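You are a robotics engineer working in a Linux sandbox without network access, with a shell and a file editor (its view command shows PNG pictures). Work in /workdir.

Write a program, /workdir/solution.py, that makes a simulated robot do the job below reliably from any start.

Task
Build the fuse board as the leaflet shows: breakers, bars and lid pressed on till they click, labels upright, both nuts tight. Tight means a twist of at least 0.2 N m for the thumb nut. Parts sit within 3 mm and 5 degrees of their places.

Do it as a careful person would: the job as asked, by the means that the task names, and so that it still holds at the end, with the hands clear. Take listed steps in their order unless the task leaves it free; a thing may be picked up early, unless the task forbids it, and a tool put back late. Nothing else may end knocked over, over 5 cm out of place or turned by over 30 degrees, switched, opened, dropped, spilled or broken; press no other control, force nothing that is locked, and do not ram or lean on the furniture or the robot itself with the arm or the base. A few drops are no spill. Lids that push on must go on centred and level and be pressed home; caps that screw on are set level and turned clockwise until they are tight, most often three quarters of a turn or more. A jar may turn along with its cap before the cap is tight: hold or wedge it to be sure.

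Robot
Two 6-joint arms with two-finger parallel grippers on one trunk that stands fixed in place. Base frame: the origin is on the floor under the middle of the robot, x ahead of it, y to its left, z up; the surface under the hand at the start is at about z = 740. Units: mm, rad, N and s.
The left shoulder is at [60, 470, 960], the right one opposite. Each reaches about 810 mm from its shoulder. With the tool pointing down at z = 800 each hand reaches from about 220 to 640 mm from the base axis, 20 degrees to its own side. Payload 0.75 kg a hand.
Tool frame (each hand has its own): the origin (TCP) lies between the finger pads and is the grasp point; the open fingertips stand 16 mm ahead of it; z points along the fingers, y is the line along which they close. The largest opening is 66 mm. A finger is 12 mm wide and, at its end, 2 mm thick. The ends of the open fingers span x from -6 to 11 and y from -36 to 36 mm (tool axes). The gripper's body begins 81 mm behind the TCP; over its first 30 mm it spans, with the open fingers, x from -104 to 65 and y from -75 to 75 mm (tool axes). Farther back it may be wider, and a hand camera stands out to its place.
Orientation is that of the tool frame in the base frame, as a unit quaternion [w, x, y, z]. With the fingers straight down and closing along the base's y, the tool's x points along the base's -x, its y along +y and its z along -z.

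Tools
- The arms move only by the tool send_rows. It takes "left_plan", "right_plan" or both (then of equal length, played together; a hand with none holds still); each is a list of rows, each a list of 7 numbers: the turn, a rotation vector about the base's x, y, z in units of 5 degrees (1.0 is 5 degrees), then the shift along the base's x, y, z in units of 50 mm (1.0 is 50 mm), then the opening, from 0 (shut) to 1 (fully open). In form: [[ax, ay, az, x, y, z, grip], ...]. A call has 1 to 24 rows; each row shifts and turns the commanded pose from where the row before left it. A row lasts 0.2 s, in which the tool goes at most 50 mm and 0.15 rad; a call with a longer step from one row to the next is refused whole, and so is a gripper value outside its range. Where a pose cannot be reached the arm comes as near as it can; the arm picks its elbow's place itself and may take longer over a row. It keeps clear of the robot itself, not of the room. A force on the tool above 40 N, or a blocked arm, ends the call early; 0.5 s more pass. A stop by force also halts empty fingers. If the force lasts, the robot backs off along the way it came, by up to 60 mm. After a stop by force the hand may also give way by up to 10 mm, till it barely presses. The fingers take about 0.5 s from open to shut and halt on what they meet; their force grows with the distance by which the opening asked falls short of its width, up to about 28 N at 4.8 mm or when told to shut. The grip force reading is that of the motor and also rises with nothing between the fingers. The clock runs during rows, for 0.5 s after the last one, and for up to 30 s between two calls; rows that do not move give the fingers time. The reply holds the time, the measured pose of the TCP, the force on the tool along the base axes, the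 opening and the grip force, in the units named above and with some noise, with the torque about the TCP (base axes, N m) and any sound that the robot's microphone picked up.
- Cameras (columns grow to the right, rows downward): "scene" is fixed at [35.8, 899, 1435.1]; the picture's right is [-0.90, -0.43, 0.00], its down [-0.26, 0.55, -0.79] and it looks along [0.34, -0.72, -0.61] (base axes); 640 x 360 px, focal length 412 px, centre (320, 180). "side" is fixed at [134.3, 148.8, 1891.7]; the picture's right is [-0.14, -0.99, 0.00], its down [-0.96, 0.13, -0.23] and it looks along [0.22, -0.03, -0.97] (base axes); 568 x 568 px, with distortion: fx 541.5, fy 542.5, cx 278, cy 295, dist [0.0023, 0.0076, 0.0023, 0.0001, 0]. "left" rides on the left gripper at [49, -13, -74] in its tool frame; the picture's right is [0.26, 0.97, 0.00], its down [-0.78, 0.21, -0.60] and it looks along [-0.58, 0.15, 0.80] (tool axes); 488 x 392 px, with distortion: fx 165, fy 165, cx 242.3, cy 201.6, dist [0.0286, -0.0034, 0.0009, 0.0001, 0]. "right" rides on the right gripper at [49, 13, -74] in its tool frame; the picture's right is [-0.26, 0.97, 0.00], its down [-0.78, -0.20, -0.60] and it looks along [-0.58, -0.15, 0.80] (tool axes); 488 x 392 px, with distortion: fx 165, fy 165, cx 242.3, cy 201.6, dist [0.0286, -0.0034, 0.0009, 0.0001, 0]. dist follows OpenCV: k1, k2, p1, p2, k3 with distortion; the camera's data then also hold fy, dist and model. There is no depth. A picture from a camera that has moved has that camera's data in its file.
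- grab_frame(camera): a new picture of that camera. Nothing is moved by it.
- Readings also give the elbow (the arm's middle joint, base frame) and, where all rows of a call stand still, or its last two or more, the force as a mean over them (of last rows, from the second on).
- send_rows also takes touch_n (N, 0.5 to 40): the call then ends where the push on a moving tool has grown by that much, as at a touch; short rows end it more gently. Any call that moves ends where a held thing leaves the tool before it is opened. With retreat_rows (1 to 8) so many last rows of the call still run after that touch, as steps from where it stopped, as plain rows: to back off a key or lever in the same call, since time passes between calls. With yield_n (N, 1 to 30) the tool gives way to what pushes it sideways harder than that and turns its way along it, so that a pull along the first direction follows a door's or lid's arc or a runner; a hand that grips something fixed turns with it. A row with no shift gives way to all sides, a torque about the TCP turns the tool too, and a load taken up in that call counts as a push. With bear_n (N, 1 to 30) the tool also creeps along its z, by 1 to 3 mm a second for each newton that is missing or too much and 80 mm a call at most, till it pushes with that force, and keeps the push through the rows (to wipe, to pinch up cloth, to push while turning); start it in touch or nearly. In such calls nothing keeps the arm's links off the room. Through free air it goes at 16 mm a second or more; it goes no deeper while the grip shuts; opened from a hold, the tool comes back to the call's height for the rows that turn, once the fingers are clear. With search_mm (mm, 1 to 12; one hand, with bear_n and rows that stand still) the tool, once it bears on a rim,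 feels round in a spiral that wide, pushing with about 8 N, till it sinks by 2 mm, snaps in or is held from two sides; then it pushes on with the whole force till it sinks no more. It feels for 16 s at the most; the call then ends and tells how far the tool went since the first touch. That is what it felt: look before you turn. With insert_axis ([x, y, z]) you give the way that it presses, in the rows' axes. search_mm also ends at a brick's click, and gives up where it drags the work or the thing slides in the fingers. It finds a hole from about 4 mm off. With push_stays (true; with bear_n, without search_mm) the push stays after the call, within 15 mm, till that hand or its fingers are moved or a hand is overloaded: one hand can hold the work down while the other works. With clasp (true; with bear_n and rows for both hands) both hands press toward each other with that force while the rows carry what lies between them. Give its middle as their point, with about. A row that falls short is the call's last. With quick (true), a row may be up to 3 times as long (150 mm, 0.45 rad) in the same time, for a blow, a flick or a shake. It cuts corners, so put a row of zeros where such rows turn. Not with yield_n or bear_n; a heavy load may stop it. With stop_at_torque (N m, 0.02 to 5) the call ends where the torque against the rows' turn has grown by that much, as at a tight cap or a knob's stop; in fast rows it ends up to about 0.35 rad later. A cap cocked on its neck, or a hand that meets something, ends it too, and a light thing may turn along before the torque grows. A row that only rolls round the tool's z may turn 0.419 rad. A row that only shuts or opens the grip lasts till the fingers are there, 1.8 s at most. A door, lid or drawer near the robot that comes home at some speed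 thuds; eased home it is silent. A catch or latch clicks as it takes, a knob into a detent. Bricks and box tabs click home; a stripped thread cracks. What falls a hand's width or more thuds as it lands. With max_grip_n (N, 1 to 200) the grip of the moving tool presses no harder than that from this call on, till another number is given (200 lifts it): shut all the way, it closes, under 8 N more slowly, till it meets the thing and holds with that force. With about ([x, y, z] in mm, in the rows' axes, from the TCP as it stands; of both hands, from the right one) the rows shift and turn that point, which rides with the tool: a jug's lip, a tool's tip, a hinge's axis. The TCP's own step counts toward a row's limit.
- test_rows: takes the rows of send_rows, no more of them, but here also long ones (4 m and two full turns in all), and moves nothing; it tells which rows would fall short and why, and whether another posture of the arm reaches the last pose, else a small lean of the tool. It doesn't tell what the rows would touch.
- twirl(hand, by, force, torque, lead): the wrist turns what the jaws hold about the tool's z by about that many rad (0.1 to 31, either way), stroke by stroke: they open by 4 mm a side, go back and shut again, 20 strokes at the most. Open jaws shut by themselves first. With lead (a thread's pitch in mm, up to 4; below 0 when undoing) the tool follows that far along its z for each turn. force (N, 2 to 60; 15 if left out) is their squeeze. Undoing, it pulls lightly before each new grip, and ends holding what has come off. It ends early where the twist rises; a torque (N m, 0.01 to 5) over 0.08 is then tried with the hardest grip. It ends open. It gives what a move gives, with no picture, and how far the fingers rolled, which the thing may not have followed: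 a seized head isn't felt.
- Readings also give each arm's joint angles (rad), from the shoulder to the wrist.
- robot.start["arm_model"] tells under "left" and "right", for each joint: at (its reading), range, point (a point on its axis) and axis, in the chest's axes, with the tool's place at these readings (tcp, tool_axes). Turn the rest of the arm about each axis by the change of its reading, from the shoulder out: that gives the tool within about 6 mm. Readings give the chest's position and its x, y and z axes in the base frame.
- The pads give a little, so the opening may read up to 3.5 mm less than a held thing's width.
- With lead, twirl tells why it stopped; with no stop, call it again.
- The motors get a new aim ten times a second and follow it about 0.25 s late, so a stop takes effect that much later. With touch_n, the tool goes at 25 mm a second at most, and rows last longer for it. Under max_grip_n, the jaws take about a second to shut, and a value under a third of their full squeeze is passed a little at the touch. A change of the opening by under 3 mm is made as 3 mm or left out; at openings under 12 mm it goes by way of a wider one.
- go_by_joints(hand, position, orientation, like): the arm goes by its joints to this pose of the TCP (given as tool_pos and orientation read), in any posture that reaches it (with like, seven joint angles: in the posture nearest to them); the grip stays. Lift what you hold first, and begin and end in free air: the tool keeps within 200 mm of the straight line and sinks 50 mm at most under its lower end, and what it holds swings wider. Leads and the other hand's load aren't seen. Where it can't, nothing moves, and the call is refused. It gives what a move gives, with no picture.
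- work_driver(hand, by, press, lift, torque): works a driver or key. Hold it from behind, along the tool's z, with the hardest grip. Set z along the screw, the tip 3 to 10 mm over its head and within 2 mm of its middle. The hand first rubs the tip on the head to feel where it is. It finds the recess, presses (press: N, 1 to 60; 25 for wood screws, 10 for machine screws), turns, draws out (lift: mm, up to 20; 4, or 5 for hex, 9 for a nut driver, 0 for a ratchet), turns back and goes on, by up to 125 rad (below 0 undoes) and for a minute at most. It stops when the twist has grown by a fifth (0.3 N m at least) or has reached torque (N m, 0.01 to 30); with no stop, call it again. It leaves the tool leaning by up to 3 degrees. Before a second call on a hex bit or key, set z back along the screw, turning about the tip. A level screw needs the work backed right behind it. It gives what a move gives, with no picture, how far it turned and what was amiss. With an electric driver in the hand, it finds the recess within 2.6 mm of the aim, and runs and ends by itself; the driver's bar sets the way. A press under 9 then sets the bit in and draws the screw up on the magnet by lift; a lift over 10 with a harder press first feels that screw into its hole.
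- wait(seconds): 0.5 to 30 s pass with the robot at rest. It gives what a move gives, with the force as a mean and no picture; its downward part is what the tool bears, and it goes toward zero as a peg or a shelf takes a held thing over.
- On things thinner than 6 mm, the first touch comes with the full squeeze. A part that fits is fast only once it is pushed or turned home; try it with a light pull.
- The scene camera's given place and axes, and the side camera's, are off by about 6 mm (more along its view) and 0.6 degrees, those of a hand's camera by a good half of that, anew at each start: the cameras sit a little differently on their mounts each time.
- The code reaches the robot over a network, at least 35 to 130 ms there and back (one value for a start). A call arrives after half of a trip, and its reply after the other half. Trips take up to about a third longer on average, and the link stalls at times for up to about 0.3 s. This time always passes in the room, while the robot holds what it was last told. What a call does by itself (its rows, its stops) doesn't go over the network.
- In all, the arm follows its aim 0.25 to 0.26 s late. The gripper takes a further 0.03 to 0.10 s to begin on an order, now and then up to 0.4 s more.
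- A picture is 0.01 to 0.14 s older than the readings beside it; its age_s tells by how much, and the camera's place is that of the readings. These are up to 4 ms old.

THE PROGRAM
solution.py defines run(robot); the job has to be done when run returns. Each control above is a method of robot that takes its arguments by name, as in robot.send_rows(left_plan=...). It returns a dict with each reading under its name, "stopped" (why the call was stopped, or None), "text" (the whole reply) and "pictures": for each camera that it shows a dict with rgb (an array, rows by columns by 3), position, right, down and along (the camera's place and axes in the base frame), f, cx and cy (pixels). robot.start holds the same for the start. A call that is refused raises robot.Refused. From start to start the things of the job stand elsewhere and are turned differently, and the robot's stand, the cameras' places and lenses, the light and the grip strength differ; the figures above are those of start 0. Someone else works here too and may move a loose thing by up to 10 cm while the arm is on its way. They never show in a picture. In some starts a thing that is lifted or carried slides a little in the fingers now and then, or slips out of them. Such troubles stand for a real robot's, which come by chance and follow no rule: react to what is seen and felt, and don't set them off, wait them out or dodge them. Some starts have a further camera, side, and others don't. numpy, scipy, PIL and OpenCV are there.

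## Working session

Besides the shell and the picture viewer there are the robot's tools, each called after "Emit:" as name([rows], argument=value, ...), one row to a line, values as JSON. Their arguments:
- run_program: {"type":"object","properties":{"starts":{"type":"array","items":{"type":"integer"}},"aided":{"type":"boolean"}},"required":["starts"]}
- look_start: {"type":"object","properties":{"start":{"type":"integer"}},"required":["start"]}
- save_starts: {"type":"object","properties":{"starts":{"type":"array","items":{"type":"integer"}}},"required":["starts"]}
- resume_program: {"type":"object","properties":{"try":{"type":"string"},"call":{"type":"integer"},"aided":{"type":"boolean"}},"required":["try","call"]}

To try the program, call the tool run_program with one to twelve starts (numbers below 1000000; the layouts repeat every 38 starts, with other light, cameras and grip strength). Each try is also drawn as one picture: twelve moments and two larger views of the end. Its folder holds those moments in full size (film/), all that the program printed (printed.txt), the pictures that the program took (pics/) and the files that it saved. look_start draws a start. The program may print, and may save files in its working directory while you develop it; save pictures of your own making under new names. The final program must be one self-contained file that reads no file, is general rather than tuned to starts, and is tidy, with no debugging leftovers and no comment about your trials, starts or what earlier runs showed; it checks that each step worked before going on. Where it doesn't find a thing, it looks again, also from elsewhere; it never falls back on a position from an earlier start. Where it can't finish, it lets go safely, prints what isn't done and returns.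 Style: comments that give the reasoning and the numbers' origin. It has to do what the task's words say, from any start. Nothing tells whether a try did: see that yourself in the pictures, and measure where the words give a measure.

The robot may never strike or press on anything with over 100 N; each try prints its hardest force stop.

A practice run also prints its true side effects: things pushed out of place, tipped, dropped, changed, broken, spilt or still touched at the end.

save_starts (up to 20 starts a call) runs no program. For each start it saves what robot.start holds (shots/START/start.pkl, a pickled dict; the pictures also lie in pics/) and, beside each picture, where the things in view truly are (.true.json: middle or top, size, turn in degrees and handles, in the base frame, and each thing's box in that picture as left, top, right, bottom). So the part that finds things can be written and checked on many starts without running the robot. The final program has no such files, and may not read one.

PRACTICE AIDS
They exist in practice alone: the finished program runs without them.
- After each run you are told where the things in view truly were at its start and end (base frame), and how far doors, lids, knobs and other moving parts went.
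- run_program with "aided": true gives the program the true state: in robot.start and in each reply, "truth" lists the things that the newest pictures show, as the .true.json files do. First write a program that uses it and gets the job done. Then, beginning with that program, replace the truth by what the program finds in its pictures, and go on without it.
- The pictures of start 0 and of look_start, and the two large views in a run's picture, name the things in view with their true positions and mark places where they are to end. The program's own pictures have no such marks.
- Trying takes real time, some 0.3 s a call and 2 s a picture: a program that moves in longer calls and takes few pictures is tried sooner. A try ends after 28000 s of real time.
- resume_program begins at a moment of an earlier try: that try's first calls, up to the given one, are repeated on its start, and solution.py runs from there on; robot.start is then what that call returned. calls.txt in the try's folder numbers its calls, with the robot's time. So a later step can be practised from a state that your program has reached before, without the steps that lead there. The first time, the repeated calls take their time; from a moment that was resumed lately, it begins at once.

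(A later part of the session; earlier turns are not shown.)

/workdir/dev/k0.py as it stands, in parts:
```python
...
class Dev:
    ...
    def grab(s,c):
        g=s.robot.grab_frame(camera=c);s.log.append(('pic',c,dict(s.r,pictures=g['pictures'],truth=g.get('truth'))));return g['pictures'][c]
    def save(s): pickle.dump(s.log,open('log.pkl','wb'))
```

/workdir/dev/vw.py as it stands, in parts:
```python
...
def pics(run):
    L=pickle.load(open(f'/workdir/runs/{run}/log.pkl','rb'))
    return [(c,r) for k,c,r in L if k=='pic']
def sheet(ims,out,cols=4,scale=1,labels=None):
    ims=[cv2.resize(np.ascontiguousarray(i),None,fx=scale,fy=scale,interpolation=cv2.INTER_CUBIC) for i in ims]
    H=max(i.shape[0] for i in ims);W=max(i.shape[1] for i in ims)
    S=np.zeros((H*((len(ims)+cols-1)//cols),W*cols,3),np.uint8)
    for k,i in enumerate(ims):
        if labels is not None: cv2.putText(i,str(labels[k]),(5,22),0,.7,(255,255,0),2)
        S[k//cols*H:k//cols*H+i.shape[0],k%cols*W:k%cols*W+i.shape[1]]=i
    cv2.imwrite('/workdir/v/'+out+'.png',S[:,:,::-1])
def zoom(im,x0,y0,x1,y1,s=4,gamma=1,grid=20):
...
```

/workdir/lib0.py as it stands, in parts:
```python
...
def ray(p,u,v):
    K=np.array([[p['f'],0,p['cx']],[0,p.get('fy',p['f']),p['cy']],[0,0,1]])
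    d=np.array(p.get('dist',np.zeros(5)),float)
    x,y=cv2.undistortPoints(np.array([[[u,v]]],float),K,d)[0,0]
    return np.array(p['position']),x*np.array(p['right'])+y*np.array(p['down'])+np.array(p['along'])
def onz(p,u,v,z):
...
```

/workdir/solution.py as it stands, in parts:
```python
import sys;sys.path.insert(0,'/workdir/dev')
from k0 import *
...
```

View /workdir/v/a.png

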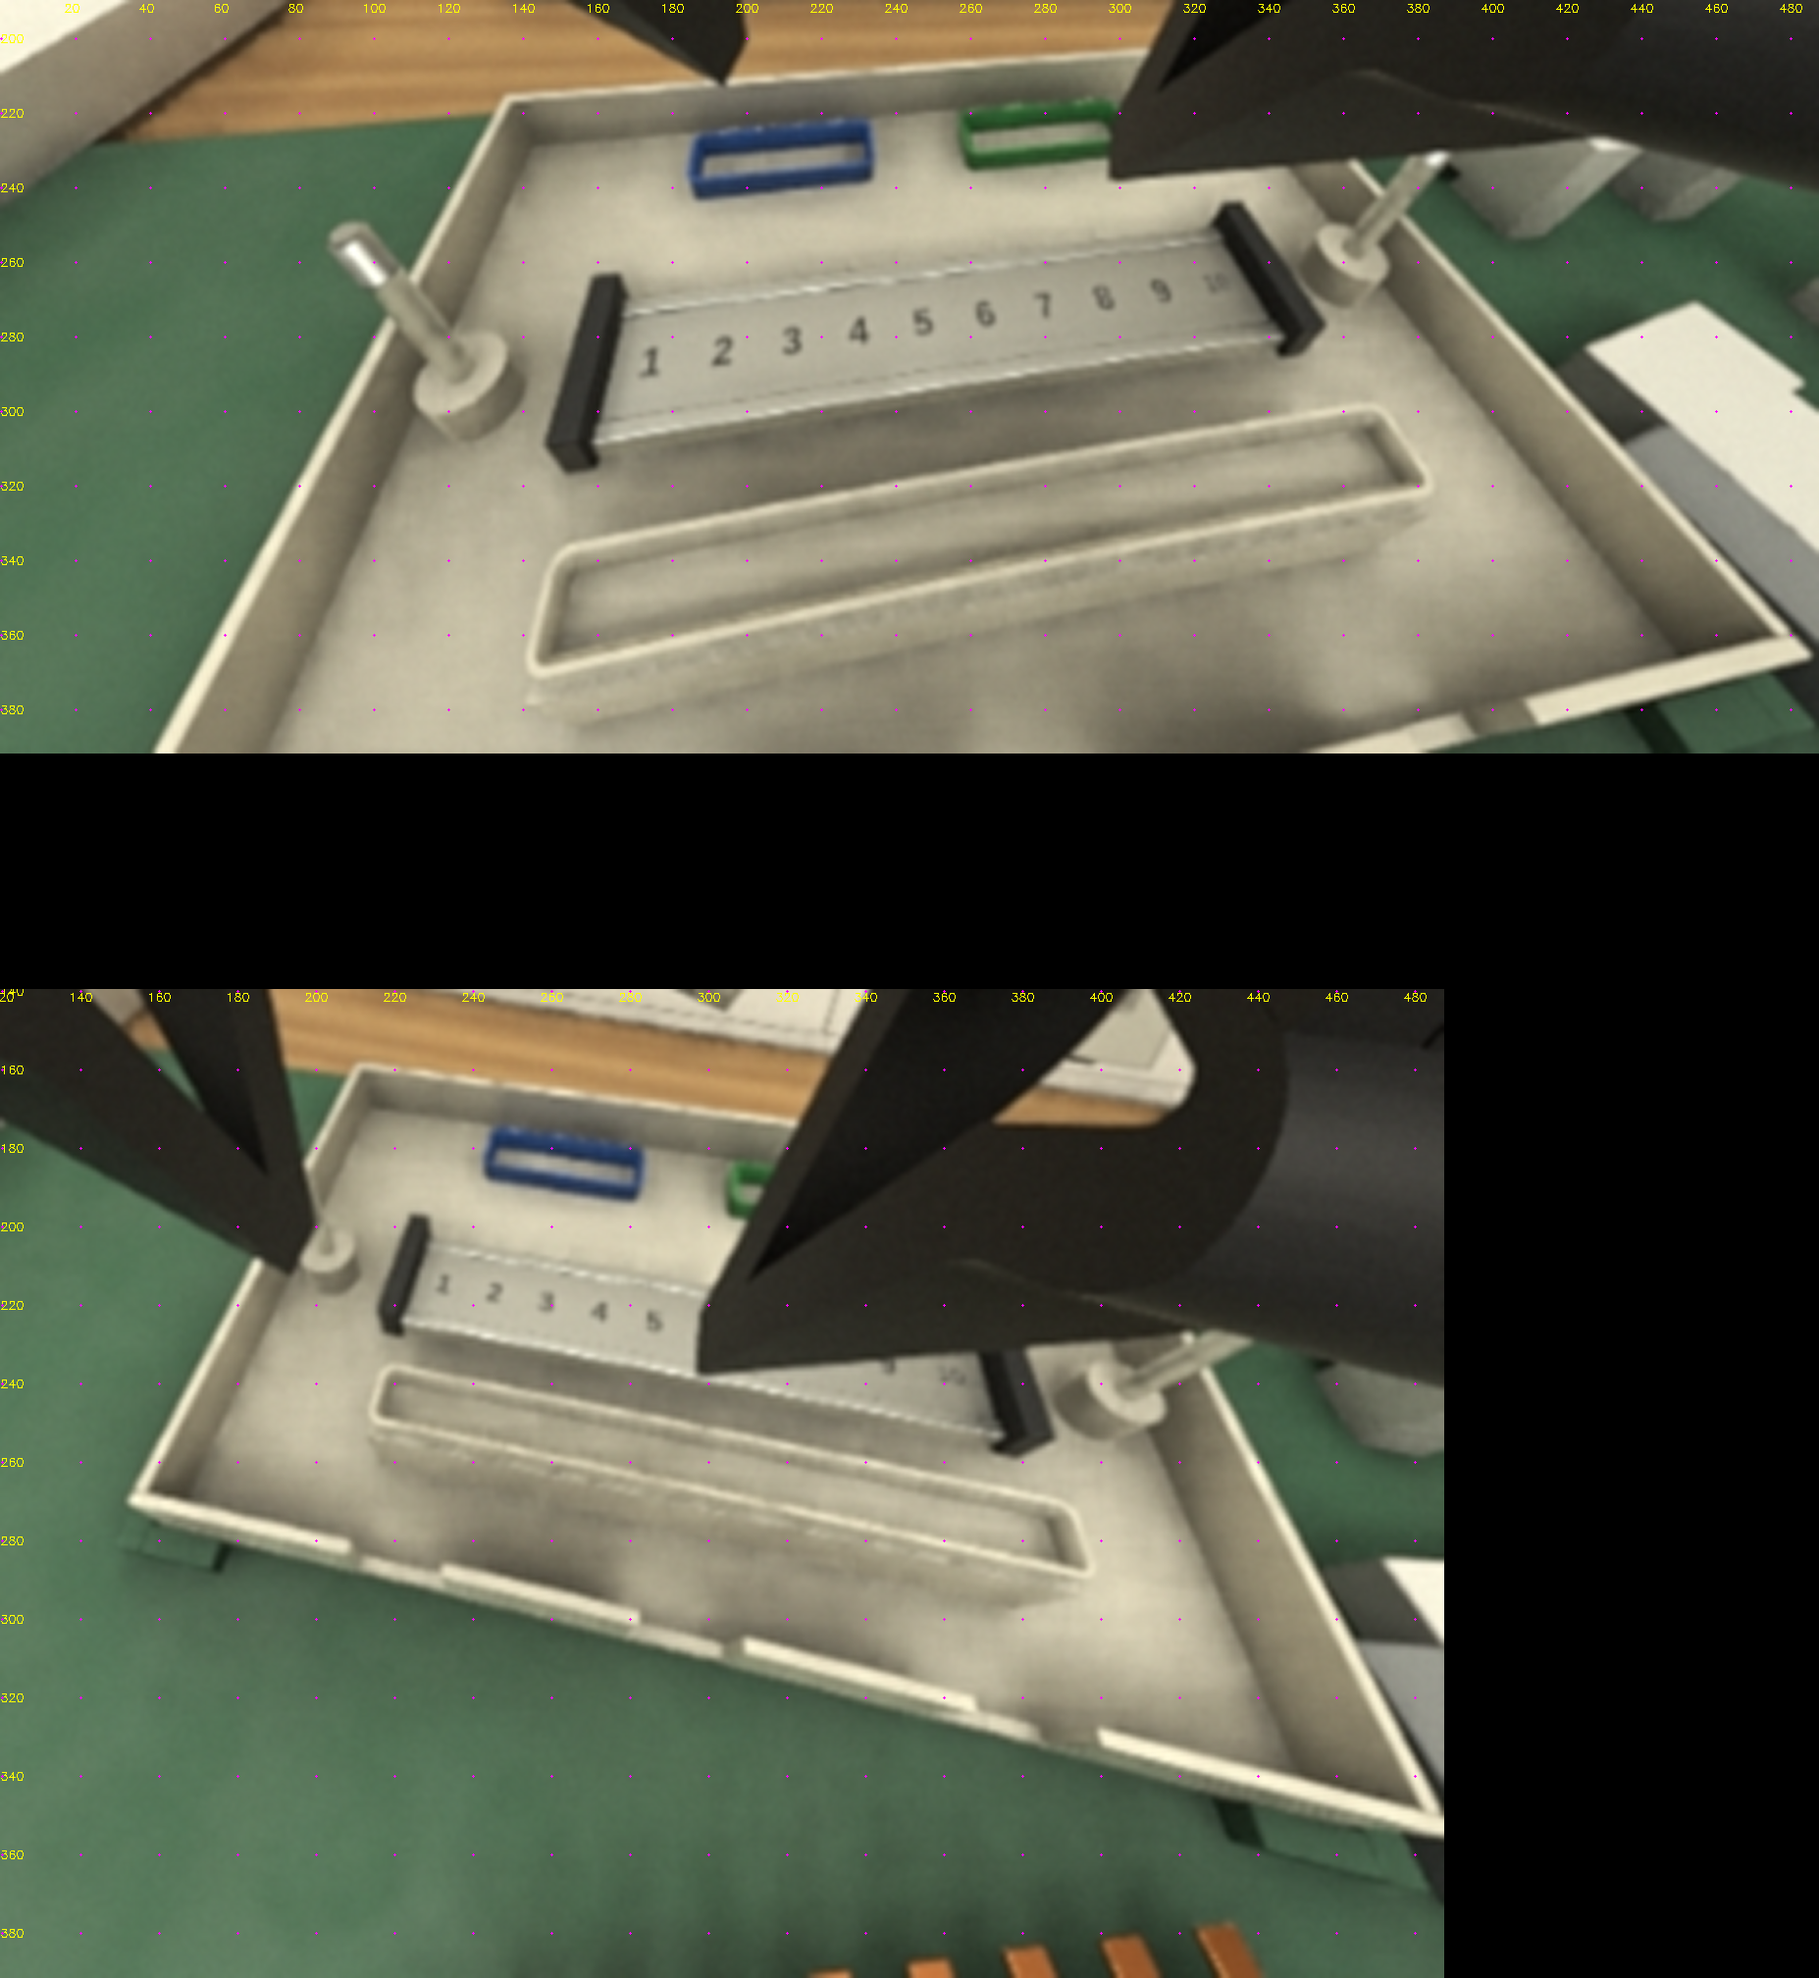

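View /workdir/v/b.png

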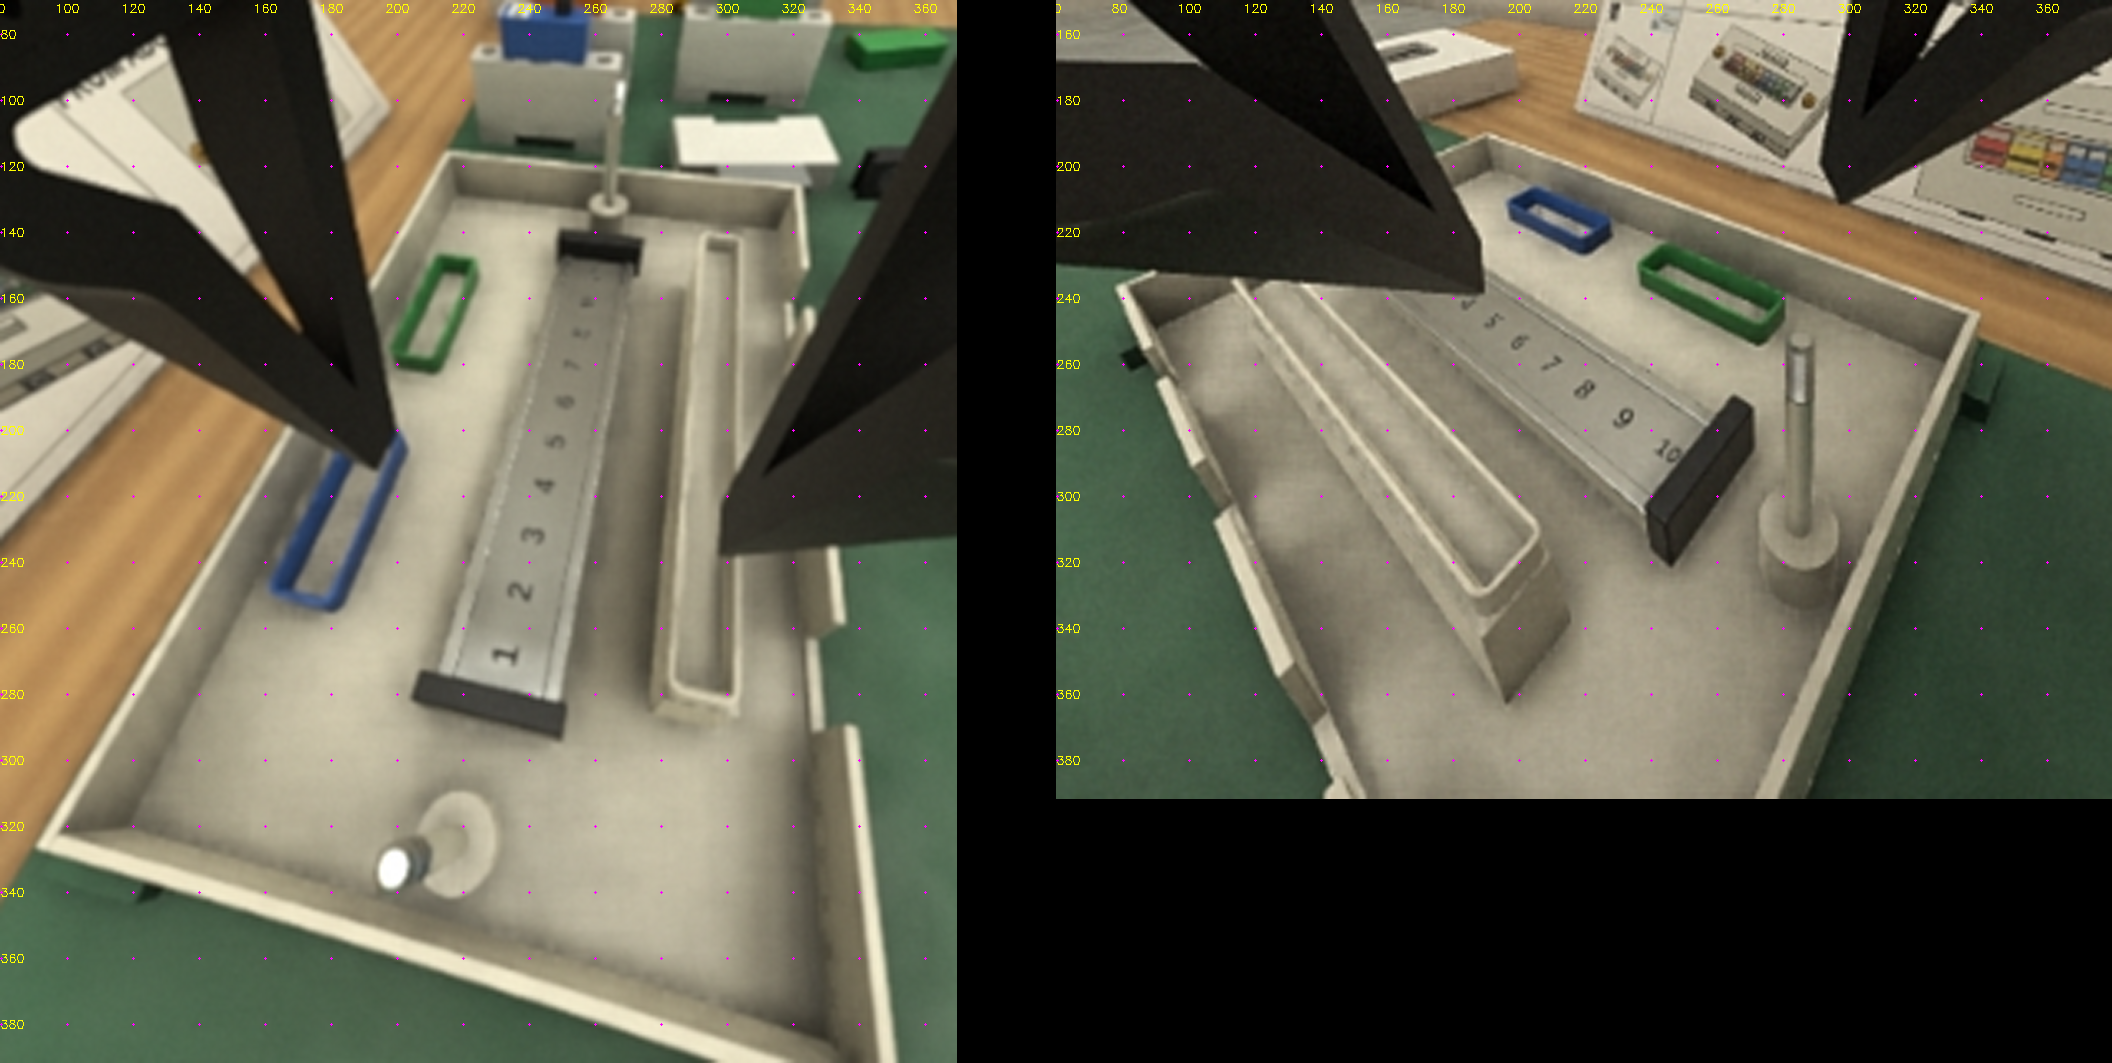

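```bash
cd /workdir; cat > dev/ba0.py <<'E'
import sys;sys.path.insert(0,'/workdir/dev');sys.path.insert(0,'/workdir')
from vw import *;from k0 import *;from lib0 import *
from scipy.optimize import least_squares
P=pics('004_start0')
O={3:dict(FL=(135.5,215),NR=(485.5,365.5),studL=(94,253),bossL=(123.5,290),bossR=(362,258.5),n1=(173.5,287),n5=(247,276),n9=(311,267.5),tFL=(149,336),tNL=(141,371),tFR=(370,298),tNR=(384,321),sLF=(158.5,263.5),sLN=(146,309),sRF=(333,243.5),sRN=(355,276.5),bFL=(185.5,226),bNR=(233.5,233.5),gNL=(258,230)),
2:dict(FL=(210,158),NL=(152,270),NR=(489,356),bossL=(203,205),bossR=(406,243),n1=(232.5,214.5),n5=(286,224),tFL=(218,235.5),tNL=(213.5,249.5),tFR=(393,270),tNR=(398,289),k1L=(208.5,283),k1R=(232,289),k2L=(282,301),k2R=(309,308),k3L=(368,323),k3R=(399,331),bFL=(245.5,174.5),bNR=(283,189.5)),
11:dict(FL=(90.5,326),FR=(214,115),NR=(322.5,125),studL=(199,333),bossL=(218,325),bossR=(264,132),studR=(267.5,95),n1=(233,268),n5=(248,203.5),n9=(258,161),tFL=(282.5,279),tNL=(304,285),tFR=(292.5,141),tNR=(304.5,141.5),sLF=(204,280),sLN=(250.5,290),sRF=(249,139.5),sRN=(274.5,141.5),bFL=(161.5,249),gFR=(212.5,146.5),k1L=(339,289),k1R=(335.5,258),k3R=(324.5,150)),
45:dict(FL=(190.5,190),FR=(339.5,244),NL=(77.5,236.5),bossR=(284.5,310.5),studR=(285,253),n9=(231.5,276),n5=(192.5,247),tFR=(206.5,308),tNR=(188.5,331),sRF=(270.5,273),sRN=(243.5,306),gFR=(280.5,241),gNL=(236.5,228),bFL=(205,206),bNR=(220.5,223),k2L=(100,288),k2R=(107,307),k3L=(128,352))}
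C={k:P[k][1]['pictures'][P[k][0]] for k in O}
names=sorted({n for o in O.values() for n in o});org=np.array([530,100,748.])
X0=np.array([tri(*[(C[k],487-O[k][n][0],391-O[k][n][1]) for k in O if n in O[k]])-org for n in names])
def res(x):
    X=x[24:].reshape(-1,3);r=[]
    for i,k in enumerate(O):
        p=C[k];R=rot(x[6*i:6*i+3])@np.array([p['right'],p['down'],p['along']]).T;t=p['position']+x[6*i+3:6*i+6]-org
        K=np.array([[165,0,p['cx']],[0,165,p['cy']],[0,0,1]])
        uv=cv2.projectPoints((X[[names.index(n) for n in O[k]]]-t)@R,np.zeros(3),np.zeros(3),K,p['dist'])[0][:,0]
        r+=list((uv-([487,391]-np.array(list(O[k].values())))).ravel())
    for n,v in dict(FL=(87,140,26),FR=(87,-140,26),NL=(-87,140,26),NR=(-87,-140,26)).items(): r+=list((X[names.index(n)]-v)*[.5,3,3])
    return np.array(r)
s=least_squares(res,np.r_[np.zeros(24),X0.ravel()],loss='soft_l1');print(np.abs(s.fun).mean())
for i,k in enumerate(O): print(k,np.degrees(s.x[6*i:6*i+3]).round(1),s.x[6*i+3:6*i+6].round(1))
for n,x in zip(names,s.x[24:].reshape(-1,3)): print(n,x.round(1),end='; ')
E
python3 dev/ba0.py
```

```text
0.23851700553662283
3 [ 1.5 -3.2 -3.2] [-6.7 -2.6 -0.1]
2 [ 1.4 -2.3 -2.9] [-4.8 -4.1  0. ]
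11 [ 1.2 -2.7 -3. ] [ 0.5 -3.2  2.5]
45 [-0.9 -3.7  2.2] [-4.4  2.9 -4.1]
FL [ 87.2 140.   26. ]; FR [  87.4 -140.    26. ]; NL [-87.7 140.   26. ]; NR [ -86.9 -140.    26. ]; bFL [73.6 78.8 12. ]; bNR [56.8 16.8  8.7]; bossL [ -0.2 122.2  17.6]; bossR [  -0.6 -122.9   16.1]; gFR [ 72.9 -79.4  10.4]; gNL [ 57.9 -16.1  11.1]; k1L [-87.2  80.8  25.5]; k1R [-87.3  57.4  25. ]; k2L [-87.1  11.2  28. ]; k2R [-87.4 -12.3  26. ]; k3L [-86.4 -59.   26.3]; k3R [-86.5 -81.   27.3]; n1 [-0.6 81.1  9.3]; n5 [0.2 8.6 8.2]; n9 [ -0.4 -63.5   9.2]; sLF [19.5 97.  20.7]; sLN [-20.4  96.1  21.9]; sRF [ 19.2 -98.1  19.1]; sRN [-19.5 -97.2  20.3]; studL [  0.5 122.3  73. ]; studR [ 1.000e-01 -1.221e+02  7.310e+01]; tFL [-42.3  84.5  34.1]; tFR [-42.8 -84.7  36.2]; tNL [-58.   84.6  33.3]; tNR [-57.7 -85.2  34.3]; 
```

```bash
cd /workdir; python3 -c "
import sys;sys.path.insert(0,'dev')
from vw import *
P=pics('004_start0')
I=lambda k:P[k][1]['pictures'][P[k][0]]['rgb'][::-1,::-1]
def Z(k,x,y,w=120,g=.7): return zoom(I(k),x,y,x+w,y+w,480/w,g,0)
sheet([Z(35,140,242,150),Z(37,190,170,130),Z(39,130,90,130),Z(38,205,170,130),Z(24,140,260,90,.5),Z(24,295,275,95,.5),Z(25,160,265,90,.5),Z(9,375,230,90,.5),Z(41,215,170,100),Z(44,40,262,130),Z(38,105,295,80),Z(27,358,190,130,.6),Z(27,150,232,160),Z(28,130,200,150),Z(43,200,160,110),Z(19,210,172,220,1.5)],'a',cols=4)
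"
```

```text
(no output)
```

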